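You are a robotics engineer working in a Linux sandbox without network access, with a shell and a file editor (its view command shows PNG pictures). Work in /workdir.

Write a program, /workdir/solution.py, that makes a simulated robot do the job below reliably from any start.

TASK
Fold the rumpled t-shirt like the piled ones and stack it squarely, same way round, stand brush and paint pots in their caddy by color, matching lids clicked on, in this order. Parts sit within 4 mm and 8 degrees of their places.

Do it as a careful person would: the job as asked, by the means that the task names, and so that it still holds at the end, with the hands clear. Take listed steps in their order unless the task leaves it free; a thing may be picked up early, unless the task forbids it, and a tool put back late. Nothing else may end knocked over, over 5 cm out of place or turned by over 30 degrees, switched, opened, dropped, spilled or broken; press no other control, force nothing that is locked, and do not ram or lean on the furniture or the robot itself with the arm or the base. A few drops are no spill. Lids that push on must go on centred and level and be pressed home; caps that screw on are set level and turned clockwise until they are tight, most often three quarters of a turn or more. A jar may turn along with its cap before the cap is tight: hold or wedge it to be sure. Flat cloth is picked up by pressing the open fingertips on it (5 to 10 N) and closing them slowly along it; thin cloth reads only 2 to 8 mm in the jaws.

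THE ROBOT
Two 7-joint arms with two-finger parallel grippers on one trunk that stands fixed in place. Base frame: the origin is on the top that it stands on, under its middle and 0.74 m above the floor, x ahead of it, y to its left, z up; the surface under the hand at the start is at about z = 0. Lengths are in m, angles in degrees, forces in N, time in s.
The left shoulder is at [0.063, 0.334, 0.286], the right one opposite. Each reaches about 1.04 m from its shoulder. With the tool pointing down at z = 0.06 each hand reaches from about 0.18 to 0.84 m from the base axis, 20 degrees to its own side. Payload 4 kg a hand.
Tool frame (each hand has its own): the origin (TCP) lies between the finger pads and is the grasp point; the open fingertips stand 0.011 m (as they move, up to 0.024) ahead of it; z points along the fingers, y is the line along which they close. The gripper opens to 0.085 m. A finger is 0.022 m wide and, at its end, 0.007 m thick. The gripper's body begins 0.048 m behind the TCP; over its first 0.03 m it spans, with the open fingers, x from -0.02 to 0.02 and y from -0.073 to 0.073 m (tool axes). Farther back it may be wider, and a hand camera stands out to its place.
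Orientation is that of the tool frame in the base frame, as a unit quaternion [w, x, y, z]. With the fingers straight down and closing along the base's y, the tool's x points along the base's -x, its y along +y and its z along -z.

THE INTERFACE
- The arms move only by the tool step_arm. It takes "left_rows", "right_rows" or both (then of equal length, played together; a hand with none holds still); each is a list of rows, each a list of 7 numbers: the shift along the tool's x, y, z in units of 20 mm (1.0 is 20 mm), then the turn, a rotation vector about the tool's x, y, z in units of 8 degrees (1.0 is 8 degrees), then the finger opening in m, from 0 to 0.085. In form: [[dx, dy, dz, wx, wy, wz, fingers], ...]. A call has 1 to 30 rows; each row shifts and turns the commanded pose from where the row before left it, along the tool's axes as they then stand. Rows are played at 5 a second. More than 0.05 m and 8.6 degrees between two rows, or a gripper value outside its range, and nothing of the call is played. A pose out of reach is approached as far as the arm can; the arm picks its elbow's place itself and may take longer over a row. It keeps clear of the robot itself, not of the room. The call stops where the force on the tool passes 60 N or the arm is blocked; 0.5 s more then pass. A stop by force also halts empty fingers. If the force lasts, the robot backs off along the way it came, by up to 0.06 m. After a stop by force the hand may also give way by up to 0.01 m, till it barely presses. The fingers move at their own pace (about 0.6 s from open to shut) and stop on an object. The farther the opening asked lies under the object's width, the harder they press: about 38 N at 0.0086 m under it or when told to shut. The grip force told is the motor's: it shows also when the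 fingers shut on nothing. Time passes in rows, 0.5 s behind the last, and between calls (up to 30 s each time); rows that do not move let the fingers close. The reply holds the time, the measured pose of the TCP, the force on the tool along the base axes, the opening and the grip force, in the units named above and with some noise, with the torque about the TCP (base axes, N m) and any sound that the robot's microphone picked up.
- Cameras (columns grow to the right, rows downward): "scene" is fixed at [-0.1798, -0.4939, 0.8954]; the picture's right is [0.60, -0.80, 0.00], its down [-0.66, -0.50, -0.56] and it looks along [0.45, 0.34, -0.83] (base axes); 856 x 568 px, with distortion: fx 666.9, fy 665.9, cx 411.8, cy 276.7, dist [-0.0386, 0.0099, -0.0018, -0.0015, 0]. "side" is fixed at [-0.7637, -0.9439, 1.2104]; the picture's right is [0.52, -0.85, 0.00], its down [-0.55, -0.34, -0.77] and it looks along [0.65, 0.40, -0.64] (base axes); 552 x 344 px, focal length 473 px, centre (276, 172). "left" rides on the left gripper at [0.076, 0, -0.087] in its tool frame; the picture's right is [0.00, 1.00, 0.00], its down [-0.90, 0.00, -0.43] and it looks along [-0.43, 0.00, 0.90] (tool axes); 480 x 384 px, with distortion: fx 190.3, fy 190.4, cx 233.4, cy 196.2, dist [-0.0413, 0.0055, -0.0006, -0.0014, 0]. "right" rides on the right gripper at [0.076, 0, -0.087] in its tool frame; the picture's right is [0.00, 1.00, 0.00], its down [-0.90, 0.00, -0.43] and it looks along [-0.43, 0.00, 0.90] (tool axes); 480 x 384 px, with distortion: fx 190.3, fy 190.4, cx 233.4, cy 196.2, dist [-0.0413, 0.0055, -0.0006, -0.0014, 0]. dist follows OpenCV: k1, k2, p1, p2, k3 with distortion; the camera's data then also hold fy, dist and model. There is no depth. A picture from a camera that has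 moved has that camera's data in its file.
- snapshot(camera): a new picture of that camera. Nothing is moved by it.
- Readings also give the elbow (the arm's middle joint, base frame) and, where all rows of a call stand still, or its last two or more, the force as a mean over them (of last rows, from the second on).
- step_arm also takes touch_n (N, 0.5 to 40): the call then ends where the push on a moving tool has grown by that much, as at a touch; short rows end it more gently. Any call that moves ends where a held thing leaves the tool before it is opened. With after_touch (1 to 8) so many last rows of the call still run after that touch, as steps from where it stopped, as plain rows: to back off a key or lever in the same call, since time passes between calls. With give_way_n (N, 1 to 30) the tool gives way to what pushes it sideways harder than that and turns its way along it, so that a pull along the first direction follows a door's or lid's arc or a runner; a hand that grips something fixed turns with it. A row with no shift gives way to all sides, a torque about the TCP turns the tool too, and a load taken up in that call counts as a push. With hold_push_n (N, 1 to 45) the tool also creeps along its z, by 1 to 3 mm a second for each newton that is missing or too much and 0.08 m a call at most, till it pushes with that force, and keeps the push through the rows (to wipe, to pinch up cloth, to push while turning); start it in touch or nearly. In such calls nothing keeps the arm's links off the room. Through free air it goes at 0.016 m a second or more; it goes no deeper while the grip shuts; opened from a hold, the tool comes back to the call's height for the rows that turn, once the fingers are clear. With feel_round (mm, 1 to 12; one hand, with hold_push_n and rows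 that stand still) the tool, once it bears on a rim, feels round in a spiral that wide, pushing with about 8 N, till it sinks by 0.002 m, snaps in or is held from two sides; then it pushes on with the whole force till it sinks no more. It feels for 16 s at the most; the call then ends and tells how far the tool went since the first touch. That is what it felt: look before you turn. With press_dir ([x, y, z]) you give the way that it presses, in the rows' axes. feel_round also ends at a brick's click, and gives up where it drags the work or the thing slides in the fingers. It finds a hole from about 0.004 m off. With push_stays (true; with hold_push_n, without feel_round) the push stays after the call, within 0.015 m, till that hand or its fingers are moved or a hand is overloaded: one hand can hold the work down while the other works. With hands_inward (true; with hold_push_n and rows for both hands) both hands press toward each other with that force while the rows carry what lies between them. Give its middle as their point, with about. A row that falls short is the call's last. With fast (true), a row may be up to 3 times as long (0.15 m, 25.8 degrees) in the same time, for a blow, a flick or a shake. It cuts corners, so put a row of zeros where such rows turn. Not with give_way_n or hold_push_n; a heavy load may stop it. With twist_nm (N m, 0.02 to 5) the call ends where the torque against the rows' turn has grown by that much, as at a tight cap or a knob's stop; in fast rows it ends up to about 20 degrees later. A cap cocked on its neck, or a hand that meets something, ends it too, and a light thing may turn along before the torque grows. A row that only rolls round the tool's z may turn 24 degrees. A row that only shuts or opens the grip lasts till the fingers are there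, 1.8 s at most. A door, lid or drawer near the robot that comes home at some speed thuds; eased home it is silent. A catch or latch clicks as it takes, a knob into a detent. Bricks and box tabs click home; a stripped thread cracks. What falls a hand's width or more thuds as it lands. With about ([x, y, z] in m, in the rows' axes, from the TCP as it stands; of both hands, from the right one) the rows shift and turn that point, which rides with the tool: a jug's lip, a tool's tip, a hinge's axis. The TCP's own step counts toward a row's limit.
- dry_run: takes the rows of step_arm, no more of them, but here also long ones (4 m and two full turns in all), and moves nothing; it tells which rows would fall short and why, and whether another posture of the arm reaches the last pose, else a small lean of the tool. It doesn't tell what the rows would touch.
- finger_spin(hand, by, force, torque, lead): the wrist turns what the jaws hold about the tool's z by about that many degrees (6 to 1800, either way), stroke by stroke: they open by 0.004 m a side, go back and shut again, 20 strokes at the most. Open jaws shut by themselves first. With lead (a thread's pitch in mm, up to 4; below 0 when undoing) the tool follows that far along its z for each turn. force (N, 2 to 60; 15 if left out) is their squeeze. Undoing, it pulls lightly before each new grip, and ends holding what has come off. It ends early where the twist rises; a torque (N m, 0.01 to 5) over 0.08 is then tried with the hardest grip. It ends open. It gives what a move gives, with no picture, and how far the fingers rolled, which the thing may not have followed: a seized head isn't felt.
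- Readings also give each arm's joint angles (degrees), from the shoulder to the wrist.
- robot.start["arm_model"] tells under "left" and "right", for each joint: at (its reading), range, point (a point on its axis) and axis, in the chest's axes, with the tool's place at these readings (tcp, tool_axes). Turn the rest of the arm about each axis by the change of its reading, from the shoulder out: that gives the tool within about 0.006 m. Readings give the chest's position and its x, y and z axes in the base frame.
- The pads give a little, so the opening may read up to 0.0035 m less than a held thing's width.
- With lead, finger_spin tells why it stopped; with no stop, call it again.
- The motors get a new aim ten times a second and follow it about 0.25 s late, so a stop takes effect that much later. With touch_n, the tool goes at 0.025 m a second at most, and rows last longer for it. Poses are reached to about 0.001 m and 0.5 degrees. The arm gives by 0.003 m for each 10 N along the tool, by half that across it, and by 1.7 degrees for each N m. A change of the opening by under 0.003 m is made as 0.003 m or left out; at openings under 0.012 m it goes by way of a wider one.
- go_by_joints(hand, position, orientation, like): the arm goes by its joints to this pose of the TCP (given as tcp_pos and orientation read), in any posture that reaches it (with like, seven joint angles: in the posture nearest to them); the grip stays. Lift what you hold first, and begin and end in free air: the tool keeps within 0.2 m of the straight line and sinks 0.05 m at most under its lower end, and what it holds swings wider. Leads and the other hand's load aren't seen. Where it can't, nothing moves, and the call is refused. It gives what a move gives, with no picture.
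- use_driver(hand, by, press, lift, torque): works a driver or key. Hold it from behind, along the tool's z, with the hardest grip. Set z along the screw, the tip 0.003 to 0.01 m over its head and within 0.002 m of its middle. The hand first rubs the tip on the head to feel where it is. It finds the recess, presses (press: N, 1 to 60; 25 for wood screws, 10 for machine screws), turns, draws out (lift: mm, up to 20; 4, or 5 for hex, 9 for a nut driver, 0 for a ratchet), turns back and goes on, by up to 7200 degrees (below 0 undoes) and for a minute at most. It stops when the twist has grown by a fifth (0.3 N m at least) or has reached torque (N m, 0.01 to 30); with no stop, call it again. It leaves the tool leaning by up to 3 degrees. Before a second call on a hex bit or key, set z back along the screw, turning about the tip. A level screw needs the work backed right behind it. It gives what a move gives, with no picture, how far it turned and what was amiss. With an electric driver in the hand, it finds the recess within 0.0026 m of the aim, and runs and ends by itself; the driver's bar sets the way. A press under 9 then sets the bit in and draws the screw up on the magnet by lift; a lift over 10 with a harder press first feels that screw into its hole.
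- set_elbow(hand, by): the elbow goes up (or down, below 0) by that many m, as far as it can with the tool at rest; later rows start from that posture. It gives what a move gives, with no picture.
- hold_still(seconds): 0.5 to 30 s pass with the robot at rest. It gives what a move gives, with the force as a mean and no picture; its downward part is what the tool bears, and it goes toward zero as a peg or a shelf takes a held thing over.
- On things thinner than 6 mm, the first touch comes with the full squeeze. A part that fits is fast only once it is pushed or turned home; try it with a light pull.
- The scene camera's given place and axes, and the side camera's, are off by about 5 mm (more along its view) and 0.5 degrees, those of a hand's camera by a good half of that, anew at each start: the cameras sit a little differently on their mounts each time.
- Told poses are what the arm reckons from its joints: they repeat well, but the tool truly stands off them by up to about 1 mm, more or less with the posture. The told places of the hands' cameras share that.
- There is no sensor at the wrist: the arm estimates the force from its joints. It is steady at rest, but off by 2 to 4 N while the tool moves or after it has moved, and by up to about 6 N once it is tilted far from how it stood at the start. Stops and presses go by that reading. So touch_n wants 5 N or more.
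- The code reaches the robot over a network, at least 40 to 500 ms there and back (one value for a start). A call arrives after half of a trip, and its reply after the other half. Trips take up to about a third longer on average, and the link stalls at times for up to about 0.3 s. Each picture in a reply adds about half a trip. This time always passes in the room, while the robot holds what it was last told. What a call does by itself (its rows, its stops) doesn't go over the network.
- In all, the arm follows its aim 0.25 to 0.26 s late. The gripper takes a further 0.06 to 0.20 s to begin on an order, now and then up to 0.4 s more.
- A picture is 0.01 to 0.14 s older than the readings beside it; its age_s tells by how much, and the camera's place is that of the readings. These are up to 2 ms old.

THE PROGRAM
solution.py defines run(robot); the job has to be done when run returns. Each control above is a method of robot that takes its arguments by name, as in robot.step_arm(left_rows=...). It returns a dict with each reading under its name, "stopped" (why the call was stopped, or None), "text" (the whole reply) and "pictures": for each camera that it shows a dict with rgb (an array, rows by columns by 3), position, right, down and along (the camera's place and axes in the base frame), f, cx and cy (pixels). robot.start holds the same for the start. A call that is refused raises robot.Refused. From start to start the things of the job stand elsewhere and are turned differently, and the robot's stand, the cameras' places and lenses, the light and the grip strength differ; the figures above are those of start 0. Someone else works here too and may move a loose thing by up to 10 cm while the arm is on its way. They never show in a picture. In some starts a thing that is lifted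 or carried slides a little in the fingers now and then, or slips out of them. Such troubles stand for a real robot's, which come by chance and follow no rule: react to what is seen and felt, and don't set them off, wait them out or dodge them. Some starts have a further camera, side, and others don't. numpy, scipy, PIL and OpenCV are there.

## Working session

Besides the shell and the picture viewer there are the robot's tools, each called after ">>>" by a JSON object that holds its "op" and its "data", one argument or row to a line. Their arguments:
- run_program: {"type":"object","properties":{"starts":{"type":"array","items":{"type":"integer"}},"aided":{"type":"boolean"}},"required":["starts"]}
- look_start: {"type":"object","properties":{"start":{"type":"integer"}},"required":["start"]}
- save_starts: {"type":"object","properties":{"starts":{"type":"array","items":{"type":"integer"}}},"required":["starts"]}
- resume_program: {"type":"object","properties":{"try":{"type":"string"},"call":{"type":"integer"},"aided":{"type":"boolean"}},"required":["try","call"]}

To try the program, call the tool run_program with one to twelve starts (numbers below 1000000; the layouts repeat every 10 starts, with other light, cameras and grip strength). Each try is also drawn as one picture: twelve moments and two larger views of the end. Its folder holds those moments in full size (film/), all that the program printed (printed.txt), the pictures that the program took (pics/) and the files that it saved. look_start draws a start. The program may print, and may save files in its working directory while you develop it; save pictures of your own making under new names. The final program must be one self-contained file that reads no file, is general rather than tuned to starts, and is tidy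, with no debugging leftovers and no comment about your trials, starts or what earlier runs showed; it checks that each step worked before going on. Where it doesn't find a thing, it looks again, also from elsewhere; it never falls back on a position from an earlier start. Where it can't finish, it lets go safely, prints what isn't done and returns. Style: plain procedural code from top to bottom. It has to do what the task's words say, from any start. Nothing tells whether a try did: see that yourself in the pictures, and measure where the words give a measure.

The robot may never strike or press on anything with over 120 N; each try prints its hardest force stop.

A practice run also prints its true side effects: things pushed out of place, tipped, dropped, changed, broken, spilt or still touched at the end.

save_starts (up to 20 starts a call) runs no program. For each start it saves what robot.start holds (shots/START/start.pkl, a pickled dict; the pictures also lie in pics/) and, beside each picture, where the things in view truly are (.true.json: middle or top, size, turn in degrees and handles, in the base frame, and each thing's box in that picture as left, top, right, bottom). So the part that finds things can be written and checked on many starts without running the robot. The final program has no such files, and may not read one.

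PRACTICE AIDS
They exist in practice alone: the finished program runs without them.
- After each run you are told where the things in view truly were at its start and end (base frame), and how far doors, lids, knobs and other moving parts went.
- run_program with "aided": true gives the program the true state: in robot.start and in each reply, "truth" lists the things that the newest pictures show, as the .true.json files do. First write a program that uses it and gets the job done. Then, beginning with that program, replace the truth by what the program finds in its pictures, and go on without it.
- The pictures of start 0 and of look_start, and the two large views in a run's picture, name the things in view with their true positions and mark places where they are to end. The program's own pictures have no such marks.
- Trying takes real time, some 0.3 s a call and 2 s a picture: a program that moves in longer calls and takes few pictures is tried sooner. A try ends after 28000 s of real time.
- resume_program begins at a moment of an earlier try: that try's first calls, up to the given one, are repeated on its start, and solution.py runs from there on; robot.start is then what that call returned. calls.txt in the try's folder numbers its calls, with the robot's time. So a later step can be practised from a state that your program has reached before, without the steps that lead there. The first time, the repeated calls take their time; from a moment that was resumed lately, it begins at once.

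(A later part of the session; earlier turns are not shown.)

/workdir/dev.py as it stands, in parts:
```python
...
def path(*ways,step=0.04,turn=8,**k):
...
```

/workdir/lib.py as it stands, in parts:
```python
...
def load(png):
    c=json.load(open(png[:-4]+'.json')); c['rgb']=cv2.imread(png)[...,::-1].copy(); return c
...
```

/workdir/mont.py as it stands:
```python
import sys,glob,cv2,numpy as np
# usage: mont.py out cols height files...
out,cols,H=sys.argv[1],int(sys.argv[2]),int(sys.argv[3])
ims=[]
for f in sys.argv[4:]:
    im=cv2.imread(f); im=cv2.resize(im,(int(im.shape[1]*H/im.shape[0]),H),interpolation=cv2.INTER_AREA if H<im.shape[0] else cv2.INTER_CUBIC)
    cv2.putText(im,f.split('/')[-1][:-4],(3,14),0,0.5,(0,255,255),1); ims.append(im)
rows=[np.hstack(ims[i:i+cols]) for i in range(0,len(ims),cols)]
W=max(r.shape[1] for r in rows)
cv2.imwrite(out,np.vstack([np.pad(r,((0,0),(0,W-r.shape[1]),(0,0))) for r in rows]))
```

```bash
mkdir -p /workdir/src && cd /workdir && cat > src/a_core.py <<'EOF'
"""Fold the t-shirt onto its pile, stand the brush and the paint pots in their caddy, click the lids on.

Lengths are in m and angles in degrees, in the base frame. A hand's pose is the array
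[x, y, z, yaw, lean x, lean y, opening]; the lean is the way the fingers point off the vertical.
"""
import cv2
import numpy as np
from scipy import ndimage
from scipy.optimize import least_squares
from scipy.spatial.transform import Rotation

HANDS = ("left", "right")
SHOULDER = {"left": np.array([0.063, 0.334, 0.286]), "right": np.array([0.063, -0.334, 0.286])}
WRIST_TO_TCP = 0.31
WRIST_NEAREST = 0.25
CAMERA_ASIDE = 0.076
CAMERA_ABOVE = 0.087
OPEN = 0.085

# The robot, its last readings, and what has been found out so far.
job = {}


# ---------------------------------------------------------------- geometry

def toward(angle):
    """Unit vector along a heading."""
    return np.stack([np.cos(np.radians(angle)), np.sin(np.radians(angle))], -1)


def heading(vector):
    return np.degrees(np.arctan2(vector[1], vector[0]))


def length(vector):
    return np.linalg.norm(vector, axis=-1)


def wrap(angle, middle=0.0, period=360.0):
    """The equal angle that lies nearest to middle."""
    return (angle - middle + period / 2) % period - period / 2 + middle


def turned(points, angle):
    """Points of the plane, turned about the origin."""
    return np.asarray(points) @ np.array([toward(angle), toward(angle + 90)])


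def at_height(points, z):
    points = np.asarray(points, float)[..., :2]
    return np.concatenate([points, np.full(points.shape[:-1] + (1,), z)], -1)


# ---------------------------------------------------------------- moving

def tool_axes(pose):
    lean = Rotation.from_rotvec([pose[5], -pose[4], 0], degrees=True)
    return (lean * Rotation.from_euler("z", pose[3], degrees=True)).as_matrix() * [-1, 1, -1]


def bearing(hand, point):
    """Heading from the arm's base to a point. The wrist can take yaws of 10 to 350 degrees more."""
    return wrap(heading(point[:2] - SHOULDER[hand][:2]), -45 if hand == "left" else 45)


def pose_of(hand):
    place = np.array(job["readings"][hand + "_tcp_pos"])
    axes = Rotation.from_quat(np.roll(job["readings"][hand + "_orientation"], -1)).as_matrix()
    lean = toward(heading(axes[:, 2])) * np.degrees(np.arctan2(length(axes[:2, 2]), -axes[2, 2]))
    upright = Rotation.from_rotvec([-lean[1], lean[0], 0], degrees=True).as_matrix() @ axes
    roll = job["readings"][hand + "_joint angles"][6] * (1 if hand == "right" else -1)
    yaw = wrap(heading(-upright[:, 0]), bearing(hand, place) + 180 + roll)
    return np.array([*place, yaw, *lean, job["opening"][hand]])


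def way(at=(), z=np.nan, yaw=np.nan, lean=(np.nan, np.nan), opening=np.nan):
    """A pose to go to; what is left out stays as it is."""
    pose = np.array([np.nan, np.nan, z, yaw, *lean, opening])
    pose[:len(at)] = at
    return pose


def note(reply):
    job["readings"].update(reply)
    return reply


def play(*stages, stride=0.04, **options):
    """Go through stages ({hand: pose}) in straight lines. Tells whether the last one was reached."""
    poses = {hand: pose_of(hand) for hand in HANDS if any(hand in stage for stage in stages)}
    rows = {hand: [] for hand in poses}
    for stage in stages:
        goals = {hand: np.where(np.isnan(stage.get(hand, pose)), pose, stage.get(hand, pose))
                 for hand, pose in poses.items()}
        shift = max(length((goals[hand] - poses[hand])[:3]) for hand in poses)
        turn = max(length((goals[hand] - poses[hand])[3:6]) for hand in poses)
        count = int(np.ceil(max(shift / stage.get("stride", stride), turn / 8, 1e-3)))
        for hand in poses:
            track = np.linspace(poses[hand], goals[hand], count + 1)
            for old, new in zip(track, track[1:]):
                axes = tool_axes(old)
                spin = Rotation.from_matrix(axes.T @ tool_axes(new)).as_rotvec(degrees=True)
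                rows[hand].append(np.r_[(new - old)[:3] @ axes / 0.02, spin / 8, goals[hand][6]].tolist())
        poses = goals
    for first in range(0, max(map(len, rows.values())), 30):
        part = {hand: rows[hand][first:first + 30] for hand in rows}
        reply = note(job["robot"].step_arm(**{hand + "_rows": part[hand] for hand in part}, **options))
        job["opening"].update({hand: part[hand][-1][6] for hand in part})
        if reply["stopped"]:
            return False
    return all(length((pose_of(hand) - poses[hand])[:3]) < 0.008 for hand in poses)


def move(hand, *ways, **options):
    return play(*[{hand: pose} for pose in ways], **options)


def opening_of(hand):
    return job["readings"][hand + "_opening"]


def tip_ahead(opening):
    """How far the fingertips stand ahead of the TCP."""
    return np.interp(opening, [0.012, 0.025, 0.04, 0.055, 0.07, 0.085],
                     [0.0243, 0.0242, 0.0227, 0.0203, 0.0165, 0.0112])


def reach_lean(hand, point, along=None):
    """The lean that keeps the wrist far enough from its shoulder; along limits it to one heading."""
    out = np.asarray(point[:2]) - SHOULDER[hand][:2]
    back = toward(heading(-out) if along is None else wrap(along, heading(-out), 180))
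    for angle in range(0, 40):
        slant = toward(angle) * WRIST_TO_TCP
        if length(np.r_[out - back * slant[1], point[2] + slant[0] - SHOULDER[hand][2]]) > WRIST_NEAREST:
            break
    return back * angle


# ---------------------------------------------------------------- pictures

def corrected(picture, error):
    """The picture's camera, shifted and turned on its mount by error."""
    axes = np.array([picture["right"], picture["down"], picture["along"]])
    right, down, along = Rotation.from_rotvec(error[3:6]).as_matrix() @ axes
    return dict(picture, position=picture["position"] + error[:3] @ axes, right=right, down=down, along=along)


def look(hand):
    picture = job["robot"].snapshot(camera=hand)["pictures"][hand]
    return corrected(picture, job["mount"][hand])


def project(picture, points):
    """Pixel places of points; those behind or far beside the camera fall outside the picture."""
    offset = np.asarray(points) - picture["position"]
    depth = np.maximum(offset @ picture["along"], 1e-3)
    x, y = np.clip(offset @ picture["right"] / depth, -3, 3), np.clip(offset @ picture["down"] / depth, -3, 3)
    k1, k2, p1, p2, k3 = picture["dist"]
    r2 = x * x + y * y
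    gain = 1 + r2 * (k1 + r2 * (k2 + r2 * k3))
    return np.stack([picture["f"] * (x * gain + 2 * p1 * x * y + p2 * (r2 + 2 * x * x)) + picture["cx"],
                     picture["fy"] * (y * gain + p1 * (r2 + 2 * y * y) + 2 * p2 * x * y) + picture["cy"]], -1)


def sample(picture, points, past_fingers=False):
    """Colours at a 2-D array of points; NaN outside the picture and where the fingers may hide them."""
    pixels = project(picture, points).astype(np.float32)
    image = picture["rgb"].astype(np.float32)
    if not past_fingers:
        image[int(picture["cy"] + 0.17 * picture["fy"]):] = np.nan
    colours = cv2.remap(image, pixels[..., 0], pixels[..., 1], cv2.INTER_CUBIC, borderValue=(np.nan,) * 3)
    return np.maximum(colours, 0)


def grid(middle, half, pitch, angle=0.0):
    """A square of points round middle; its first index runs along the heading angle."""
    steps = np.arange(-round(half / pitch), round(half / pitch) + 1) * pitch
    return np.asarray(middle)[:2] + turned(np.stack(np.meshgrid(steps, steps, indexing="ij"), -1), angle)


def tint(colours):
    """Redness, blueness and brightness on a log scale, so that light and colour cast only add."""
    red, green, blue = np.moveaxis(np.log(colours + 12), -1, 0)
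    return np.stack([red - green, blue - green, 0.4 * green], -1)


def view_pose(hand, target, z, yaw):
    """The pose at height z whose camera looks down on target, a little toward the fingers."""
    place = at_height(target[:2] + toward(yaw) * (CAMERA_ASIDE - 0.15 * (z + CAMERA_ABOVE)), z)
    return way(place, yaw=yaw, lean=reach_lean(hand, place))
EOF
cat > src/c_paint_see.py <<'EOF'


# ---------------------------------------------------------------- seeing the paint things

BOARD_TOP = 0.006
POT_HEIGHT, POT_RADIUS, POT_RIM = 0.044, 0.02, 0.0192
LID_HEIGHT, LID_RADIUS = 0.012, 0.0235
BRUSH_HEIGHT, BRUSH_RADIUS = 0.072, 0.009
CADDY_TOP, CADDY_HALF = 0.03, np.array([0.106, 0.032])
# In the caddy's own axes: three holes for pots, each with a colour label beside it, then the brush's.
HOLES = np.array([[-0.0757, 0.006], [-0.0199, 0.006], [0.0359, 0.006], [0.0859, 0.006]])
HOLE_RADII = (0.021, 0.021, 0.021, 0.01)
LABEL_ASIDE = np.array([0, -0.0295])


def fit_circle(picture, middle, radius, kind, reach=0.004, past_fingers=False):
    """Fit a level circle to a bright "rim", a dark "hole" or any "edge": middle, radius, share that fits."""
    middle = np.array(middle, float)
    spokes = at_height(toward(np.arange(0, 360, 6)), 0)
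    design = spokes + [0, 0, 1]
    for span in (reach, 0.002, 0.0015):
        offsets = np.arange(-span - 0.003, span + 0.003, 0.0001)
        colours = sample(picture, middle + spokes[:, None] * (radius + offsets)[:, None], past_fingers)
        seen = np.isfinite(colours).all((1, 2))
        colours = np.nan_to_num(colours)
        if kind == "rim":
            response = -ndimage.gaussian_filter1d(colours[..., 2], 7, order=2) * 50
        elif kind == "hole":
            response = ndimage.gaussian_filter1d(colours[..., 0], 5, order=1) * 10
        else:
            response = length(ndimage.gaussian_filter1d(colours, 5, axis=1, order=1)) * 10
        found = offsets[30:-30][response[:, 30:-30].argmax(1)]
        strength = np.maximum(response[:, 30:-30].max(1), 0) * seen
        trust = np.minimum(strength / max(np.median(strength), 3), 1)
        weight = trust
        for scale in (0.002, 0.001, 0.0005, 0.0004, 0.0004):
            change = np.linalg.lstsq(design * weight[:, None], found * weight, rcond=None)[0]
            miss = found - design @ change
            weight = trust / (1 + (miss / scale) ** 2)
        middle[:2] += change[:2]
        radius += change[2]
    return middle, radius, np.mean((abs(miss) < 0.0005) & (trust > 0.3))


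def ring(image, radius):
    """For each pixel, the values at 24 places round it."""
    shifts = np.round(toward(np.arange(0, 360, 15)) * radius).astype(int)
    return np.stack([np.roll(image, tuple(shift), (0, 1)) for shift in shifts])


def peaks(score, least, apart):
    """Indices of the local maxima over least, best first."""
    score = np.nan_to_num(score, nan=-np.inf)
    places = np.argwhere((score == ndimage.maximum_filter(score, apart)) & (score > least))
    return sorted(map(tuple, places), key=lambda place: -score[place])


def patch_tint(picture, points):
    """The tint of a patch, from the part with the least glare."""
    colours = sample(picture, points).reshape(-1, 3)
    return tint(np.median(colours[np.argsort(colours.min(1))[:len(colours) // 3]], 0))


def discs_in(picture, around, kind):
    """The open pots ("pot") or loose lids ("lid") near a place, best first: (middle of the top, tint)."""
    pitch = 0.00125
    top = BOARD_TOP + (POT_HEIGHT if kind == "pot" else LID_HEIGHT)
    points = at_height(grid(around, 0.18, pitch), top)
    colours = sample(picture, points)
    if kind == "pot":
        blue = np.log(colours[..., 2] + 12)
        inner, rim, outer = (ring(blue, (POT_RIM + step) / pitch) for step in (-0.004, 0, 0.004))
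        rim = np.maximum(rim, ring(ndimage.maximum_filter(blue, 2), POT_RIM / pitch))
        score = np.sort(rim - inner + 2 * np.minimum(rim - outer, 0.3), 0)[6] + 0 * rim.sum(0)
    else:
        tints = tint(cv2.blur(colours, (2, 2)))
        inner, outer = (ring(tints, (LID_RADIUS + step) / pitch) for step in (-0.004, 0.004))
        score = np.sort(length(outer - inner), 0)[5] - np.sort(length(inner - tints), 0)[12] + 0 * outer.sum((0, 3))
    found = []
    for place in peaks(score, 0.45 if kind == "pot" else 0.12, 25)[:8]:
        wanted = POT_RIM if kind == "pot" else LID_RADIUS
        middle, radius, share = fit_circle(picture, points[place], wanted, "rim" if kind == "pot" else "edge")
        if share > 0.4 and abs(radius - wanted) < 0.002:
            found.append((middle, patch_tint(picture, at_height(grid(middle, 0.011, 0.002), top))))
    return found


def brush_in(picture, around, foot=BOARD_TOP):
    """The middle of the standing brush's red handle, or None."""
    points = at_height(grid(around, 0.18, 0.001), foot + BRUSH_HEIGHT - 0.016)
    tints = tint(cv2.blur(sample(picture, points), (3, 3)))
    red = (tints[..., 0] > 0.6) & (tints[..., 1] > -0.25 * tints[..., 0] - 0.05)
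    labels, count = ndimage.label(ndimage.binary_opening(red, iterations=4))
    unseen = ndimage.binary_dilation(np.isnan(tints[..., 0]), iterations=3)
    blobs = [blob for blob in (labels == k + 1 for k in range(count))
             if 150 < blob.sum() < 1000 and not unseen[blob].any()]
    if not blobs:
        return None
    return points[max(blobs, key=lambda blob: (tints[blob, 0] + 2 * tints[blob, 1]).mean())].mean(0)


def caddy_pattern(points):
    """What the caddy looks like at points in its own axes: tints, and where they can be relied on."""
    colours = np.full(points.shape[:2] + (3,), (175, 155, 120), np.float32)
    colours[(abs(points) < CADDY_HALF).all(-1)] = (115, 72, 42)
    relied = (abs(points) < CADDY_HALF + 0.01).all(-1)
    for hole, radius in zip(HOLES, HOLE_RADII):
        colours[length(points - hole) < radius] = (65, 45, 30)
    for hole in HOLES[:3]:
        colours[(abs(points - hole - LABEL_ASIDE) < (0.018, 0.005)).all(-1)] = (140, 125, 85)
    return tint(colours), relied


def caddy_in(picture, around):
    """The caddy's middle and heading, or None."""
    pitch = 0.002
    tints = tint(cv2.blur(sample(picture, at_height(grid(around, 0.26, pitch), CADDY_TOP)), (2, 2)))
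    seen = np.isfinite(tints).all(-1)
    if seen.mean() < 0.05:
        return None
    tints[~seen] = np.median(tints[seen], 0)
    weights = np.float32([0.5, 0, 1])
    image = np.ascontiguousarray(tints * weights)
    power = (image ** 2).sum(-1)

    def match(angle):
        pattern, relied = caddy_pattern(grid((0, 0), 0.124, pitch, -angle))
        pattern = (pattern - pattern[relied].mean(0)) * weights * relied[..., None]
        window = relied.astype(np.float32)
        sums = np.stack([cv2.matchTemplate(image[..., k].copy(), window, cv2.TM_CCORR) for k in (0, 2)])
        spread = cv2.matchTemplate(power, window, cv2.TM_CCORR) - (sums ** 2).sum(0) / relied.sum()
        score = cv2.matchTemplate(image, pattern, cv2.TM_CCORR) / np.sqrt((abs(spread) + 1) * (pattern ** 2).sum())
        place = np.unravel_index(score.argmax(), score.shape)
        return score[place], angle, place

    angle = max(map(match, range(0, 360, 6)))[1]
    score, angle, place = max(map(match, angle + np.arange(-4, 5)))
    if score < 0.5:
        return None
    return grid(around, 0.26 - 0.124, pitch)[place], angle
EOF
cat > build.sh <<'EOF'
#!/bin/sh
cd /workdir && cat src/*.py > main.py
EOF
chmod +x build.sh; ./build.sh
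cat > t3.py <<'EOF'
import glob,json,time,numpy as np
from lib import load
from main import *
np.set_printoptions(precision=2, suppress=True, linewidth=200)
for s in (0,1,2,3,4,5,6,7,8,9,12,17):
    T={t['name']:np.array(t['centre']) for t in json.load(open(f'runs/014_start{s}/truth.json'))}
    b=T['paint board']; line=[]
    for f in sorted(glob.glob(f'runs/014_start{s}/pics/*right.png'))[1:]:
        p=corrected(load(f),np.zeros(6)); t=time.time()
        o=''
        for kind,nm in (('pot',' paint pot'),('lid',' pot lid')):
            for m,c in discs_in(p,b,kind):
                d={k:length(T[k][:2]-m[:2]) for k in T if nm in k}; k=min(d,key=d.get)
                o+=k[0] if d[k]<0.009 else 'X' if kind=='pot' else 'x'
            o+='|'
        m=brush_in(p,b); o+='-' if m is None else '%.0f'%(length(m[:2]-T['stencil brush'][:2])*1e3)
        c=caddy_in(p,b); o+='|-' if c is None else '|%.0f/%d'%(length(c[0]-b[:2]-0.0707)*1e3,c[1])
        line.append(o.ljust(22))
    print(s,*line,'%.1f'%(time.time()-t))
EOF
python3 t3.py
```

```text
0 bog||-|-               bog||-|-               bo|o|-|-               bog||-|-               bog||-|-               ogXX||-|-              oXb||-|-               0.2
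1 bog||-|-               obg||-|-               bo|o|-|-               bogXX||-|-             obg||-|-               ogXXX||-|-             boXX||-|-              0.2
2 bog||-|-               bog||-|-               bo||-|-                bog||-|-               obg||-|-               ogXX||-|-              boX||-|-               0.2
3 bog||-|-               bog||-|-               bo||-|-                bog||-|-               obg||-|-               ogX||-|-               boX||-|-               0.2
4 bog||-|-               bog||-|-               bo|o|-|-               bogXX||-|-             bogX||-|-              ogXX||-|-              boXX||-|-              0.2
5 bog||-|-               bog||-|-               bo||-|-                bog||-|-               obg||-|-               ogXX||-|-              boX||-|-               0.2
6 bog||-|-               bog||-|-               bo||-|-                bogX||-|-              obg||5|-               ogXX||-|-              boX||-|-               0.2
7 bog||-|-               bog||-|-               bo||-|-                bog||-|-               obg||-|-               ogX||-|-               boX||-|-               0.2
8 bog||-|-               bog||-|-               bogX||-|-              bogX||-|-              bogX||-|-              ogXX||-|-              boXXX||-|-             0.2
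9 bog||-|-               bog||-|-               bo|o|-|-               bogX||-|-              obgX||-|-              ogXX||-|-              obX||-|-               0.2
12 bog||-|-               bog||-|-               bo||-|-                bog||-|-               obg||-|-               ogX||-|-               bo||-|-                0.2
17 bog||-|-               bog||-|-               bo||-|-                bog||-|-               bogX||-|-              ogXX||-|-              boX||-|-               0.2
```

```bash
cd /workdir && python3 - <<'EOF'
s=open('src/c_paint_see.py').read()
s=s.replace("tint(cv2.blur(colours, (2, 2)))","tint(smooth(colours))")
s=s.replace("tint(cv2.blur(sample(picture, points), (3, 3)))","tint(smooth(sample(picture, points)))")
s=s.replace("tint(cv2.blur(sample(picture, at_height(grid(around, 0.26, pitch), CADDY_TOP)), (2, 2)))","tint(sample(picture, at_height(grid(around, 0.26, pitch), CADDY_TOP)))")
s=s.replace("""        rim = np.maximum(rim, ring(ndimage.maximum_filter(blue, 2), POT_RIM / pitch))
        score = np.sort(rim - inner + 2 * np.minimum(rim - outer, 0.3), 0)[6] + 0 * rim.sum(0)""","""        score = np.sort(np.minimum(rim - inner, 2 * (rim - outer)), 0)[7] + 0 * rim.sum(0)""")
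s=s.replace("0.45 if kind == \"pot\" else 0.12","0.12")
open('src/c_paint_see.py','w').write(s)
s=open('src/a_core.py').read()
s=s.replace('''def tint(colours):''','''def smooth(image):
    return cv2.GaussianBlur(image, (3, 3), 0)


def tint(colours):''')
open('src/a_core.py','w').write(s)
EOF
./build.sh; python3 t3.py
```

```text
0 obg|ogb|-|15/135       bog|ogb|-|16/135       bo|og|-|1/315          obg|o|-|3/315          obg|ogbx|-|4/316       og|gxxb|-|24/135       ob|gb|18|23/135        1.2
1 bo|ogbx|-|3/316        bog|ogbx|-|15/135      bo|ogb|-|4/314         obg|og|-|3/315         obg|ogb|-|3/316        og|gxxb|-|23/135       bo|g|-|25/135          1.1
2 bog|ogb|-|3/315        bo|ogbxx|-|13/135      bo|ogb|-|3/315         obg|ogb|-|4/315        ogb|ogb|12|2/315       og|gxxb|-|19/135       bo|gbx|18|21/135       1.1
3 obg|ogb|-|5/315        bo|ogb|-|5/315         bo|ogb|-|3/314         obg|og|-|4/315         ogb|ogb|-|3/315        og|gbxx|-|17/135       ob|gb|-|17/135         1.2
4 bog|ogb|-|1/315        bog|ogb|-|15/135       bo|og|-|1/314          bgo|og|-|1/315         bog|ogb|-|3/315        og|gbxx|-|22/135       bo|gb|-|19/135         1.2
5 bog|ogb|-|8/316        bog|ogb|-|7/315        bo|og|-|4/316          obg|go|-|5/315         obg|ogb|-|4/316        og|gxbx|-|17/135       ob|gb|-|18/135         1.1
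6 obg|ogb|-|5/314        bog|ogb|-|5/315        bo|ogb|-|3/314         bog|o|-|1/315          obg|ogb|5|4/314        og|gbx|-|1/315         bo|gb|9|18/135         1.0
7 bog|ogb|-|3/315        bo|ogb|-|13/135        bo|og|-|1/315          bog|go|-|1/315         obg|ogb|-|1/315        og|gxbx|-|19/135       bo|gbx|18|21/135       1.0
8 bog|ogb|-|11/316       bog|ogb|-|10/315       bo|og|-|4/315          obg|o|-|5/315          obg|ogb|-|9/316        og|gbxx|-|15/135       bo|gbx|-|13/135        1.0
9 bog|ogb|-|4/315        bo|ogbx|-|16/135       bo|og|-|3/314          bog|og|-|3/315         obg|ogb|-|3/315        og|gbxx|-|3/315        bo|gb|-|19/135         1.1
12 bog|ogb|-|3/315        bo|ogb|-|5/315         bo|og|-|1/315          bog|og|-|3/315         ogb|ogb|-|3/315        og|gbxx|-|17/135       bo|gb|-|17/135         1.1
17 bog|ogb|-|5/315        bog|ogb|-|17/135       bo|og|-|1/314          bog|ogb|-|3/315        obg|ogb|-|5/315        og|gbxx|-|3/315        bo|gb|-|20/135         1.1
```

```bash
cd /workdir && cat > t4.py <<'EOF'
import glob,json,time,numpy as np
from lib import load
from main import *
np.set_printoptions(precision=2, suppress=True, linewidth=200)
for s in (0,1,2,3,4,5,6,8,9,17):
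    T={t['name']:np.array(t['centre']) for t in json.load(open(f'runs/014_start{s}/truth.json'))}
    p=corrected(load(sorted(glob.glob(f'runs/014_start{s}/pics/*right.png'))[5]),np.zeros(6))
    f=lambda q,z,h=0.003: tint(np.median(sample(p,at_height(grid(q,h,0.001),z)).reshape(-1,3),0))
    b=T['paint board'][:2]
    print(s,'brush',f(T['stencil brush'],0.062),'olid',f(T['orange pot lid'],0.018),'cad',f(b+0.0707+turned([0.065,-0.02],-45),0.03),'board',f(b+turned([0.05,-0.11],-45),0.006),'table',f(b+turned([0.0,0.2],-45),0.0),'shirt')
EOF
python3 t4.py
```

```text
0 brush [ 1.1  -0.36  1.42] olid [ 0.72 -0.9   1.7 ] cad [ 0.36 -0.39  1.79] board [ 0.21 -0.37  1.89] table [ 0.09 -0.18  2.06] shirt
1 brush [ 1.17 -0.43  1.48] olid [ 0.75 -0.95  1.77] cad [ 0.39 -0.44  1.84] board [ 0.25 -0.42  1.91] table [ 0.12 -0.22  2.11] shirt
2 brush [ 1.08 -0.39  1.4 ] olid [ 0.7  -0.87  1.73] cad [ 0.35 -0.37  1.78] board [ 0.2  -0.35  1.9 ] table [ 0.08 -0.17  2.07] shirt
3 brush [ 1.09 -0.37  1.38] olid [ 0.72 -0.87  1.69] cad [ 0.36 -0.39  1.76] board [ 0.21 -0.38  1.88] table [ 0.08 -0.19  2.06] shirt
4 brush [ 1.12 -0.39  1.51] olid [ 0.71 -0.91  1.75] cad [ 0.34 -0.42  1.82] board [ 0.21 -0.4   1.93] table [ 0.08 -0.21  2.11] shirt
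5 brush [ 1.07 -0.42  1.41] olid [ 0.74 -0.94  1.7 ] cad [ 0.39 -0.43  1.77] board [ 0.25 -0.39  1.87] table [ 0.12 -0.22  2.03] shirt
6 brush [ 1.11 -0.28  1.44] olid [ 0.68 -0.78  1.73] cad [ 0.32 -0.34  1.8 ] board [ 0.19 -0.34  1.93] table [ 0.07 -0.15  2.08] shirt
8 brush [ 1.13 -0.43  1.41] olid [ 0.77 -0.9   1.71] cad [ 0.39 -0.4   1.77] board [ 0.26 -0.39  1.9 ] table [ 0.13 -0.22  2.08] shirt
9 brush [ 1.15 -0.39  1.46] olid [ 0.73 -0.92  1.72] cad [ 0.36 -0.41  1.77] board [ 0.22 -0.38  1.89] table [ 0.1  -0.21  2.08] shirt
17 brush [ 1.16 -0.39  1.41] olid [ 0.74 -0.91  1.68] cad [ 0.36 -0.41  1.73] board [ 0.24 -0.39  1.87] table [ 0.11 -0.22  2.04] shirt
```

```bash
cd /workdir && python3 - <<'EOF'
s=open('src/c_paint_see.py').read()
s=s.replace("(tints[..., 1] > -0.25 * tints[..., 0] - 0.05)","(tints[..., 0] + tints[..., 1] > 0.35)")
s=s.replace("(tints[blob, 0] + 2 * tints[blob, 1]).mean()","tints[blob, 0].mean()")
i=s.index("def caddy_pattern")
s=s[:i]+'''def caddy_pattern(points):
    """What the caddy looks like at points in its own axes: tints, and where they can be relied on."""
    colours = np.full(points.shape[:2] + (3,), (175, 155, 120), np.float32)
    colours[(abs(points) < CADDY_HALF).all(-1)] = (112, 74, 45)
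    return tint(colours), (abs(points) < CADDY_HALF + 0.01).all(-1)


def label_tints(picture, caddy):
    middle, angle = caddy
    patch = grid((0, 0), 0.012, 0.002) * [1, 0.15] + LABEL_ASIDE
    return np.array([patch_tint(picture, at_height(middle + turned(hole + patch, angle), CADDY_TOP))
                     for hole in HOLES[:3]])


def caddy_in(picture, around):
    """The caddy's middle and heading, or None. Its outline gives the place, its labels the way round."""
    pitch = 0.002
    tints = tint(sample(picture, at_height(grid(around, 0.26, pitch), CADDY_TOP)))
    seen = np.isfinite(tints).all(-1)
    if seen.mean() < 0.05:
        return None
    tints[~seen] = np.median(tints[seen], 0)
    weights = np.float32([0.5, 0, 1])
    image = np.ascontiguousarray(tints * weights)
    power = (image ** 2).sum(-1)

    def match(angle):
        pattern, relied = caddy_pattern(grid((0, 0), 0.124, pitch, -angle))
        pattern = (pattern - pattern[relied].mean(0)) * weights * relied[..., None]
        window = relied.astype(np.float32)
        sums = np.stack([cv2.matchTemplate(image[..., k].copy(), window, cv2.TM_CCORR) for k in (0, 2)])
        spread = cv2.matchTemplate(power, window, cv2.TM_CCORR) - (sums ** 2).sum(0) / relied.sum()
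        score = cv2.matchTemplate(image, pattern, cv2.TM_CCORR) / np.sqrt((abs(spread) + 1) * (pattern ** 2).sum())
        place = np.unravel_index(score.argmax(), score.shape)
        return score[place], angle, place

    angle = max(map(match, range(0, 180, 6)))[1]
    score, angle, place = max(map(match, angle + np.arange(-4, 5)))
    if score < 0.5:
        return None
    middle = grid(around, 0.26 - 0.124, pitch)[place]
    return middle, angle
'''
open('src/c_paint_see.py','w').write(s)
EOF
./build.sh
cat > spy.py <<'EOF'
"""dev only: log the robot's calls"""
import numpy as np, time, builtins, os
np.set_printoptions(precision=4, suppress=True, linewidth=220)
def log(*a):
    with open('log.txt','a') as f: builtins.print(*a,file=f)
def startno(): return int(os.getcwd().split('start')[-1].split('_')[0])
class Spy:
    def __init__(s,r): s.r=r; s.start=r.start; s.Refused=r.Refused; s.n=0; s.truth=r.start.get('truth'); s.t0=time.time()
    def __getattr__(s,name):
        f=getattr(s.r,name)
        def g(**k):
            r=f(**k); s.n+=1
            if r.get('truth'): s.truth=r['truth']
            if name=='snapshot': log(f'#{s.n} snap',k['camera']); return r
            if name=='dry_run': log(f'#{s.n} dry',r['text'][:150]); return r
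            o={a:b for a,b in k.items() if 'rows' not in a}
            hs=[h for h in('left','right') if h+'_rows' in k or k.get('hand')==h] or ['left','right']
            extra=[l[:200] for l in r['text'].split('\n') if not l.startswith(('left_','right_','chest','time_s','stop')) and 'allow a turn' not in l]
            log(f"#{s.n} t={r['time_s']} rt={time.time()-s.t0:.0f}",o or '',*[f"{h[0]}{r[h+'_tcp_pos']} F{r[h+'_wrist_force']} o={r[h+'_opening']}/{r[h+'_gripper_force']}" for h in hs],'STOP '+r['stopped'][:100] if r['stopped'] else '',extra or '')
            return r
        return g
    def thing(s,name):
        for t in s.truth or []:
            if t['name']==name: return t
EOF
cat > solution.py <<'EOF'
import sys; sys.path.insert(0,'/workdir')
from main import *
from spy import *
def calibrate(hand,pots):
    around=pots.mean(0); pics=[]; seen=[]
    for yaw,z in ((45,0.17),(165,0.17),(285,0.2),(285,0.14)):
        move(hand,view_pose(hand,around,z,yaw)); p=look(hand); pics.append(p)
        for j,c in enumerate(pots):
            m,r,q=fit_circle(p,c,POT_RIM,'rim',0.006)
            if q>0.7: seen.append((len(pics)-1,j,project(p,m)))
    def res(x):
        P=at_height(x[6:].reshape(-1,2),0.05); F=[corrected(p,x) for p in pics]
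        return np.r_[np.concatenate([project(F[i],P[j])-uv for i,j,uv in seen])/0.3,x[:3]/0.003,x[3:6]/0.005]
    sol=least_squares(res,np.r_[np.zeros(6),pots[:,:2].ravel()],x_scale=0.001,loss='soft_l1')
    job['mount'][hand]=sol.x[:6]; log('CAL',len(seen),sol.x[:6],np.sqrt(np.mean(sol.fun**2)))
def run(robot):
    robot=Spy(robot); h='right'
    job.update(robot=robot,readings=dict(robot.start),opening={h:OPEN for h in HANDS},mount={h:np.zeros(6) for h in HANDS})
    move(h,way([0.36,-0.42,0.30],yaw=45)); look(h)
    T={t['name']:np.array(t['centre']) for t in robot.truth}
    calibrate(h,np.array([at_height(T[k+' paint pot'],0.05) for k in('orange','black','green')]))
    cad=T['paint board'][:2]+0.0707
    off={0:0,3:0.0015,6:0.003}[startno()]
    holes=[]
    for k in range(4):
        g=at_height(cad+turned(HOLES[k],-45),CADDY_TOP)
        move(h,view_pose(h,g-[0.01,-0.01,0],0.13,295)); m,r,q=fit_circle(look(h),g,HOLE_RADII[k],'hole'); log('HOLE',m,r,q); holes.append(m)
    jobs=[('stencil brush',3,0.072,0.009,0.02)]+[(c+' paint pot',k,0.044,0.02,0.016) for k,c in enumerate(('orange','black','green'))]+[(c+' pot lid',k,0.012,0.0235,0.0105) for k,c in enumerate(('orange','black','green'))]
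    for name,k,H,R,depth in jobs:
        p=at_height(T[name],0.006+H); yaw=min(295,bearing(h,p)+340)
        for _ in range(2 if 'brush' in name else 1):
            move(h,way(z=0.13),view_pose(h,p,0.12,yaw)); pic=look(h)
            if 'brush' in name: m=brush_in(pic,p); log('BRUSH',m,p); p=at_height(m,p[2])
            else: m,r,q=fit_circle(pic,p,POT_RIM if 'paint' in name else LID_RADIUS,'rim' if 'paint' in name else 'edge'); log(name,m-p,r,q); p=m
        lean=reach_lean(h,p,yaw); ax=tool_axes(way(yaw=yaw,lean=lean)); g=2*R+0.016
        tcp=p-[0,0,depth]-ax[:,2]*tip_ahead(2*R)+[0,0,0.011*np.sin(np.radians(length(lean)))]
        move(h,way(tcp[:2],lean=lean,opening=g),way(z=tcp[2]+0.02)); move(h,way(tcp),stride=0.01); move(h,way(tcp))
        log('at',pose_of(h)[:3]-tcp,lean)
        move(h,way(opening=0)); held=(p-pose_of(h)[:3])@tool_axes(pose_of(h))
        move(h,way(z=0.125),stride=0.02); pic=look(h); now=pose_of(h); e=now[:3]+tool_axes(now)@held
        if 'brush' not in name:
            m,r,q=fit_circle(pic,e,POT_RIM if 'paint' in name else LID_RADIUS,'rim' if 'paint' in name else 'edge',past_fingers=True); log('INHAND',held,(m-e)@tool_axes(now),r,q)
        held[1]=0
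        lean=turned(lean,295-yaw); ax=tool_axes(way(yaw=295,lean=lean))
        top=(0.056 if 'lid' in name else CADDY_TOP)+H
        tcp=at_height(holes[k],top)-ax@held+[off,0,0]
        move(h,way(tcp[:2],yaw=295,lean=lean),way(z=tcp[2]+0.012)); move(h,way(tcp+[0,0,0.005])); move(h,way(tcp+[0,0,0.004]))
        log('over',pose_of(h)[:3]-tcp); look(h)
        move(h,way(z=tcp[2]-0.03),stride=0.003,touch_n=7); log('sank',pose_of(h)[:3]-tcp)
        if 'lid' in name or pose_of(h)[2]-tcp[2]>-0.008:
            note(robot.step_arm(right_rows=[[0,0,0,0,0,0,0]]*10,hold_push_n=30 if 'lid' in name else 10,feel_round=4)); log('felt',pose_of(h)[:3]-tcp)
        look(h)
        move(h,way(opening=g-0.004)); move(h,way(z=0.13))
    move(h,view_pose(h,cad,0.14,295)); look(h)
EOF
```

```text
(no output)
```

>>> {"op": "run_program", "data": {
  "starts": [0,3,6],
  "aided": true
}}

```text
start 0: the program ran to its end; ended at 193 s after 138 calls; force stops 0; side effects: none; picture: runs/015_start0/film.png
truly, at the start (base frame, m): purple t-shirt middle [0.14, -0.099, 0.032], its own corners (two of the hem, then the upper outer ends) [[0.094, -0.18, 0.004], [0.162, -0.13, 0.001], [0.242, -0.096, 0.003], [0.052, -0.063, 0.009]], the middle of its top edge [0.165, -0.012, 0.01], 22% lying open; orange paint pot middle [0.364, -0.435, 0.028], turned -45.0 degrees; black paint pot middle [0.415, -0.486, 0.028], turned -45.0 degrees; green paint pot middle [0.313, -0.384, 0.028], turned -45.0 degrees; stencil brush middle [0.272, -0.527, 0.042], turned -45.0 degrees; orange pot lid middle [0.37, -0.537, 0.012], turned -45.0 degrees; black pot lid middle [0.262, -0.429, 0.012], turned -45.0 degrees; green pot lid middle [0.316, -0.483, 0.012], turned -45.0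 degrees; paint caddy middle [0.428, -0.371, 0.018], turned -45.0 degrees; paint board middle [0.357, -0.442, 0.003], turned -45.0 degrees; orange napkin middle [0.737, -0.148, 0.014], its own corners [[0.801, -0.157, 0.001], [0.782, -0.065, 0.004], [0.633, -0.167, 0.001], [0.773, -0.258, 0.001]], 34% lying open
truly, at the end (base frame, m): purple t-shirt middle [0.14, -0.099, 0.032], its own corners (two of the hem, then the upper outer ends) [[0.094, -0.18, 0.004], [0.162, -0.13, 0.001], [0.242, -0.096, 0.003], [0.052, -0.063, 0.009]], the middle of its top edge [0.165, -0.012, 0.01], 22% lying open; orange paint pot middle [0.376, -0.313, 0.034], turned -39.0 degrees; black paint pot middle [0.417, -0.353, 0.034], turned -55.0 degrees; green paint pot middle [0.458, -0.392, 0.034], turned -45.0 degrees; stencil brush middle [0.492, -0.426, 0.046], turned -46.0 degrees; orange pot lid middle [0.376, -0.313, 0.055], turned -46.0 degrees; black pot lid middle [0.417, -0.353, 0.055], turned -46.0 degrees; green pot lid middle [0.458, -0.392, 0.055], turned -46.0 degrees; paint caddy middle [0.427, -0.371, 0.018], turned -45.0 degrees; paint board middle [0.357, -0.442, 0.003], turned -45.0 degrees; orange napkin middle [0.737, -0.148, 0.014], its own corners [[0.801, -0.157, 0.001], [0.782, -0.065, 0.004], [0.633, -0.167, 0.001], [0.773, -0.258, 0.001]], 34% lying open

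start 3: the program ran to its end; ended at 174 s after 137 calls; force stops 0; side effects: none; picture: runs/015_start3/film.png
truly, at the start (base frame, m): purple t-shirt middle [0.14, -0.169, 0.032], its own corners (two of the hem, then the upper outer ends) [[0.094, -0.251, 0.004], [0.162, -0.201, 0.001], [0.242, -0.167, 0.003], [0.052, -0.134, 0.009]], the middle of its top edge [0.165, -0.082, 0.01], 22% lying open; orange paint pot middle [0.364, -0.506, 0.028], turned -45.0 degrees; black paint pot middle [0.415, -0.556, 0.028], turned -45.0 degrees; green paint pot middle [0.313, -0.455, 0.028], turned -45.0 degrees; stencil brush middle [0.272, -0.598, 0.042], turned -45.0 degrees; orange pot lid middle [0.37, -0.607, 0.012], turned -45.0 degrees; black pot lid middle [0.262, -0.5, 0.012], turned -45.0 degrees; green pot lid middle [0.316, -0.554, 0.012], turned -45.0 degrees; paint caddy middle [0.428, -0.442, 0.018], turned -45.0 degrees; paint board middle [0.357, -0.513, 0.003], turned -45.0 degrees
truly, at the end (base frame, m): purple t-shirt middle [0.14, -0.169, 0.032], its own corners (two of the hem, then the upper outer ends) [[0.094, -0.251, 0.004], [0.162, -0.201, 0.001], [0.242, -0.167, 0.003], [0.052, -0.134, 0.009]], the middle of its top edge [0.165, -0.082, 0.01], 22% lying open; orange paint pot middle [0.384, -0.384, 0.034], turned -45.0 degrees; black paint pot middle [0.422, -0.424, 0.034], turned -55.0 degrees; green paint pot middle [0.461, -0.464, 0.034], turned -31.0 degrees; stencil brush middle [0.498, -0.499, 0.046], turned -39.0 degrees; orange pot lid middle [0.384, -0.384, 0.055], turned -47.0 degrees; black pot lid middle [0.422, -0.424, 0.055], turned -46.0 degrees; green pot lid middle [0.461, -0.464, 0.056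], turned -48.0 degrees; paint caddy middle [0.433, -0.443, 0.018], turned -45.0 degrees; paint board middle [0.357, -0.512, 0.003], turned -45.0 degrees; orange napkin middle [0.737, -0.219, 0.014], its own corners [[0.801, -0.228, 0.001], [0.782, -0.136, 0.004], [0.633, -0.237, 0.001], [0.773, -0.329, 0.001]], 34% lying open

start 6: the program ran to its end; ended at 208 s after 138 calls; force stops 0; side effects: none; picture: runs/015_start6/film.png
truly, at the start (base frame, m): purple t-shirt middle [0.175, -0.134, 0.032], its own corners (two of the hem, then the upper outer ends) [[0.129, -0.216, 0.004], [0.197, -0.165, 0.001], [0.278, -0.132, 0.003], [0.088, -0.099, 0.009]], the middle of its top edge [0.2, -0.047, 0.01], 22% lying open; orange paint pot middle [0.4, -0.47, 0.028], turned -45.0 degrees; black paint pot middle [0.45, -0.521, 0.028], turned -45.0 degrees; green paint pot middle [0.349, -0.419, 0.028], turned -45.0 degrees; stencil brush middle [0.308, -0.562, 0.042], turned -45.0 degrees; orange pot lid middle [0.405, -0.572, 0.012], turned -45.0 degrees; black pot lid middle [0.298, -0.465, 0.012], turned -45.0 degrees; green pot lid middle [0.351, -0.518, 0.012], turned -45.0 degrees; paint caddy middle [0.463, -0.407, 0.018], turned -45.0 degrees; paint board middle [0.392, -0.477, 0.003], turned -45.0 degrees
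truly, at the end (base frame, m): purple t-shirt middle [0.175, -0.134, 0.032], its own corners (two of the hem, then the upper outer ends) [[0.129, -0.216, 0.004], [0.197, -0.165, 0.001], [0.278, -0.132, 0.003], [0.088, -0.099, 0.009]], the middle of its top edge [0.2, -0.047, 0.01], 22% lying open; orange paint pot middle [0.425, -0.344, 0.034], turned -45.0 degrees; black paint pot middle [0.453, -0.526, 0.028], turned -78.0 degrees; green paint pot middle [0.505, -0.424, 0.034], turned -38.0 degrees; stencil brush middle [0.54, -0.459, 0.046], turned -47.0 degrees; orange pot lid middle [0.425, -0.344, 0.055], turned -48.0 degrees; black pot lid middle [0.46, -0.386, 0.034], turned -52.0 degrees; green pot lid middle [0.48, -0.433, 0.05], turned -53.0 degrees; paint caddy middle [0.474, -0.402, 0.018], turned -45.0 degrees; paint board middle [0.393, -0.477, 0.003], turned -45.0 degrees; orange napkin middle [0.772, -0.183, 0.014], its own corners [[0.837, -0.192, 0.001], [0.817, -0.101, 0.004], [0.669, -0.202, 0.001], [0.808, -0.294, 0.001]], 34% lying open
```

```bash
cd /workdir && grep -v -E "snap" runs/015_start0/log.txt | grep -E "^[A-Za-z]|touch|feel|sound|STOP|\['" | cut -c1-330 | sed 's/rt=[0-9]* //' | head -70
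```

```text
CAL 12 [-0.0013 -0.0018  0.0007 -0.0015  0.0003  0.0001] 0.30622950631070434
HOLE [ 0.3791 -0.3145  0.03  ] 0.021146025862941578 1.0
HOLE [ 0.4186 -0.354   0.03  ] 0.02114144679799192 1.0
HOLE [ 0.4582 -0.3939  0.03  ] 0.021151959667811818 1.0
HOLE [ 0.4934 -0.4289  0.03  ] 0.010070082242915123 1.0
BRUSH [ 0.2728 -0.5284  0.062 ] [ 0.272 -0.527  0.078]
BRUSH [ 0.2726 -0.5284  0.062 ] [ 0.2728 -0.5284  0.078 ]
at [ 0.0005 -0.0003 -0.0006] [-0.  0.]
over [ 0.0004 -0.0001  0.0045]
#33 t=42.3 {'touch_n': 7} r[0.494, -0.4296, 0.0861] F[0.0, -0.4, 6.0] o=0.0168/37.8 STOP stopped in row 11 (right hand): the force on the tool changed by as much as was asked; the commanded 
sank [ 0.0004 -0.0002 -0.0197]
orange paint pot [ 0.0008 -0.001   0.    ] 0.01945484194923187 1.0
at [-0.0001  0.0002  0.0004] [-0.  0.]
INHAND [-0.     -0.0002  0.0072] [-0.0018  0.0004  0.    ] 0.01969720169654923 0.65
over [0.0003 0.0006 0.0036]
#49 t=64.4 {'touch_n': 7} r[0.3787, -0.3142, 0.0629] F[-1.3, 1.5, 3.3] o=0.04/38.2 STOP stopped in row 10 (right hand): the force on the tool changed by as much as was asked; the commanded 
sank [-0.0004  0.0002 -0.0183]
black paint pot [0.006  0.0004 0.    ] 0.019904724183643724 0.26666666666666666
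at [ 0.0001 -0.0005  0.0005] [-0.  0.]
INHAND [0.0005 0.0001 0.0062] [0.001 0.    0.   ] 0.01940665304633422 0.35
over [0.0002 0.0003 0.0038]
#65 t=84.4 {'touch_n': 7} r[0.4192, -0.3545, 0.08] F[-1.4, -0.9, 3.0] o=0.0392/37.7 STOP stopped in row 4 (right hand): the force on the tool changed by as much as was asked; the commanded  
sank [ 0.0004 -0.0001 -0.0002]
#66 t=89.8 {'hold_push_n': 10, 'feel_round': 4} r[0.4153, -0.3536, 0.0621] F[0.3, -0.8, 0.9] o=0.0392/37.6 STOP stopped in row 10 (right hand): it sank and bears again, or is held from two sides; the commanded po ['the right tool went since the first touch: [-0.004, 0.0009, -0.0178]']
felt [-0.0035  0.0008 -0.0181]
green paint pot [ 0.0012 -0.0012  0.    ] 0.019436873150825713 1.0
at [ 0.0007 -0.0004 -0.0001] [-0.  0.]
INHAND [ 0.0002 -0.0004  0.0076] [-0.0007  0.0004 -0.    ] 0.019510947536087904 0.7333333333333333
over [-0.001   0.0007  0.0035]
#82 t=109.6 {'touch_n': 7} r[0.4581, -0.3939, 0.0638] F[0.4, 0.5, 3.0] o=0.04/37.6 STOP stopped in row 10 (right hand): the force on the tool changed by as much as was asked; the commanded 
sank [-0.0002  0.0002 -0.0178]
orange pot lid [-0.0002 -0.0005  0.    ] 0.023593360329820973 0.7833333333333333
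at [ 0.      0.0002 -0.0004] [-0.  0.]
INHAND [ 0.0004 -0.0002  0.0107] [ 0.001   0.0004 -0.    ] 0.025808220331369616 0.4166666666666667
over [ 0.0003 -0.      0.004 ]
#98 t=129.9 {'touch_n': 7} r[0.38, -0.3148, 0.0787] F[-1.1, 0.9, 2.8] o=0.0465/37.6 STOP stopped in row 4 (right hand): the force on the tool changed by as much as was asked; the commanded  
sank [ 0.0007 -0.     -0.    ]
felt [-0.003   0.0017 -0.0072]
black pot lid [ 0.0008 -0.0011  0.    ] 0.02372663087983099 1.0
at [ 0.0004 -0.0001  0.0003] [-2.5357  5.4378]
INHAND [ 0.0012 -0.0002  0.0126] [0.0012 0.0005 0.0001] 0.025371500905823356 0.5333333333333333
over [-0.0002 -0.0006  0.0039]
#115 t=159.6 {'touch_n': 7} r[0.4201, -0.357, 0.0803] F[-0.4, 0.8, 4.5] o=0.0465/38.3 STOP stopped in row 4 (right hand): the force on the tool changed by as much as was asked; the commanded  
sank [ 0.0004 -0.0007 -0.0001]
felt [-0.0019  0.0003 -0.0071]
green pot lid [ 0.0009 -0.0011  0.    ] 0.024011464953681852 0.9666666666666667
at [ 0.0003  0.0001 -0.0005] [-0.  0.]
INHAND [-0.0002  0.0003  0.0115] [ 0.0024  0.     -0.    ] 0.025690956758478257 0.4666666666666667
over [ 0.0007 -0.0006  0.0051]
#132 t=183.5 {'touch_n': 7} r[0.4585, -0.3941, 0.078] F[-3.2, -1.9, -0.1] o=0.0459/37.7 STOP stopped in row 5 (right hand): the force on the tool changed by as much as was asked; the commanded  
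sank [ 0.0003 -0.0003 -0.0015]
felt [ 0.0008 -0.0002 -0.007 ]
```

```bash
cd /workdir && grep -E "#(5[0-9]|9[89]|10[01]) " runs/015_start0/log.txt | cut -c1-420; for s in 3 6; do grep -E "^(black|sank|felt|INH)" runs/015_start$s/log.txt | tr '\n' ';' | cut -c1-1500; echo; done; ls runs/015_start0/pics/*.png | xargs -n1 basename | tr '\n' ' '
```

```text
#50 snap right
#51 t=66.1 rt=113  r[0.3788, -0.3142, 0.0629] F[-0.9, 1.4, 2.8] o=0.0515/0.1  
#52 t=67.3 rt=115  r[0.3787, -0.3138, 0.1304] F[0.0, 1.3, 0.4] o=0.0515/0.1  
#53 t=69.7 rt=118  r[0.4339, -0.5271, 0.1189] F[-0.3, 1.0, 1.2] o=0.0515/0.0  
#54 snap right
#55 t=71.8 rt=120  r[0.4204, -0.4853, 0.0766] F[-0.5, -0.7, 2.3] o=0.0557/0.0  
#56 t=73.0 rt=122  r[0.4212, -0.4858, 0.0572] F[0.9, 0.0, 2.2] o=0.0557/0.0  
#57 t=74.0 rt=124  r[0.4211, -0.4861, 0.0572] F[1.3, -0.3, 2.2] o=0.0557/0.1  
#58 t=76.0 rt=126  r[0.4211, -0.4861, 0.0562] F[-0.3, 1.5, 1.0] o=0.0392/37.3  
#59 t=77.8 rt=129  r[0.4211, -0.486, 0.1251] F[0.5, 1.3, 0.8] o=0.0392/37.6  
#98 t=129.9 rt=194 {'touch_n': 7} r[0.38, -0.3148, 0.0787] F[-1.1, 0.9, 2.8] o=0.0465/37.6 STOP stopped in row 4 (right hand): the force on the tool changed by as much as was asked; the commanded  
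#99 t=139.7 rt=206 {'hold_push_n': 30, 'feel_round': 4} r[0.3763, -0.3131, 0.0715] F[0.6, -0.3, 3.3] o=0.0459/37.2 STOP stopped in row 10 (right hand): it sank and bears again, or is held from two sides; the commanded po ['the right tool went since the first touch: [-0.0039, 0.0017, -0.0069]', 'heard: snap']
#100 snap right
#101 t=141.4 rt=209  r[0.3769, -0.3135, 0.0708] F[-1.8, -0.3, 1.9] o=0.0596/0.0  
sank [-0.0002  0.0002 -0.02  ];INHAND [ 0.0015 -0.0001  0.0077] [-0.0007  0.001   0.    ] 0.019193556724120268 0.7166666666666667;sank [-0.0002 -0.0004 -0.0178];black paint pot [ 0.0086 -0.001   0.    ] 0.018781005838736684 0.43333333333333335;INHAND [-0.0008  0.0002  0.0075] [ 0.0016 -0.0009 -0.    ] 0.022007943105501346 0.4166666666666667;sank [ 0.0005  0.0002 -0.018 ];INHAND [ 0.0002 -0.0005  0.0068] [-0.0007  0.0013  0.    ] 0.019245525301329235 0.7833333333333333;sank [ 0.      0.0002 -0.0183];INHAND [0.0001 0.0005 0.0115] [0.0021 0.0001 0.    ] 0.025142020497104914 0.5;sank [ 0.0008 -0.0013 -0.0007];felt [ 0.0001  0.0003 -0.0075];black pot lid [0.0007 0.0013 0.    ] 0.023373215766407628 1.0;INHAND [-0.0003  0.0001  0.0118] [0.0025 0.0006 0.    ] 0.025135265970328845 0.55;sank [ 0.0004 -0.0007 -0.0069];felt [ 0.0007 -0.0008 -0.0073];INHAND [-0.0002 -0.0003  0.012 ] [0.0021 0.0011 0.    ] 0.025267420944319673 0.4666666666666667;sank [ 0.0005 -0.0001 -0.006 ];felt [ 0.0002  0.0002 -0.0062];

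sank [-0.     -0.0009 -0.02  ];INHAND [ 0.0008 -0.0001  0.0071] [ 0.0009 -0.0004  0.    ] 0.018680359699410246 0.8166666666666667;sank [-0.0003  0.     -0.018 ];black paint pot [ 0.0011 -0.0015  0.    ] 0.020025796094299386 0.21666666666666667;INHAND [-0.001   0.0025  0.0037] [0.004 0.001 0.   ] 0.01796927292770972 0.2833333333333333;sank [ 0.0005 -0.     -0.0306];INHAND [0.0008 0.0005 0.007 ] [ 0.0001 -0.0005  0.    ] 0.018880319059424146 0.8333333333333334;sank [-0.0004 -0.0009 -0.0023];felt [ 0.0008  0.0005 -0.0183];INHAND [0.0004 0.0004 0.0106] [ 0.004  -0.0011  0.    ] 0.024700420352458768 0.5166666666666667;sank [ 0.0018  0.0005 -0.001 ];felt [ 0.001   0.0015 -0.0266];black pot lid [-0.0002  0.0009  0.    ] 0.023174561845620122 1.0;INHAND [0.0005 0.0002 0.0114] [ 0.0036 -0.0004 -0.    ] 0.024516736721504433 0.55;sank [ 0.0001  0.0001 -0.0259];felt [-0.0008  0.0002 -0.0264];INHAND [0.0004 0.0003 0.0118] [ 0.0043 -0.0006  0.    ] 0.024597396714063843 0.48333333333333334;sank [-0.0004 -0.0002 -0.0003];felt [ 0.0002 -0.0013 -0.0009];

000_left.png 000_right.png 000_scene.png 000_side.png 002_right.png 004_right.png 007_right.png 009_right.png 012_right.png 014_right.png 016_right.png 019_right.png 021_right.png 023_right.png 026_right.png 033_right.png 038_right.png 040_right.png 045_right.png 053_right.png 058_right.png 060_right.png 065_right.png 073_right.png 077_right.png 082_right.png 086_right.png 094_right.png 098_right.png 101_right.png 105_right.png 112_right.png 117_right.png 122_right.png 126_right.png 133_right.png 138_right.png 141_right.png 146_right.png 153_right.png 157_right.png 161_right.png 165_right.png 
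```

```bash
cd /workdir && P=runs/015_start0/pics; python3 mont.py v/m.png 4 300 $P/026_right.png $P/053_right.png $P/065_right.png $P/073_right.png $P/112_right.png $P/117_right.png $P/161_right.png $P/165_right.png
```

```text
(no output)
```

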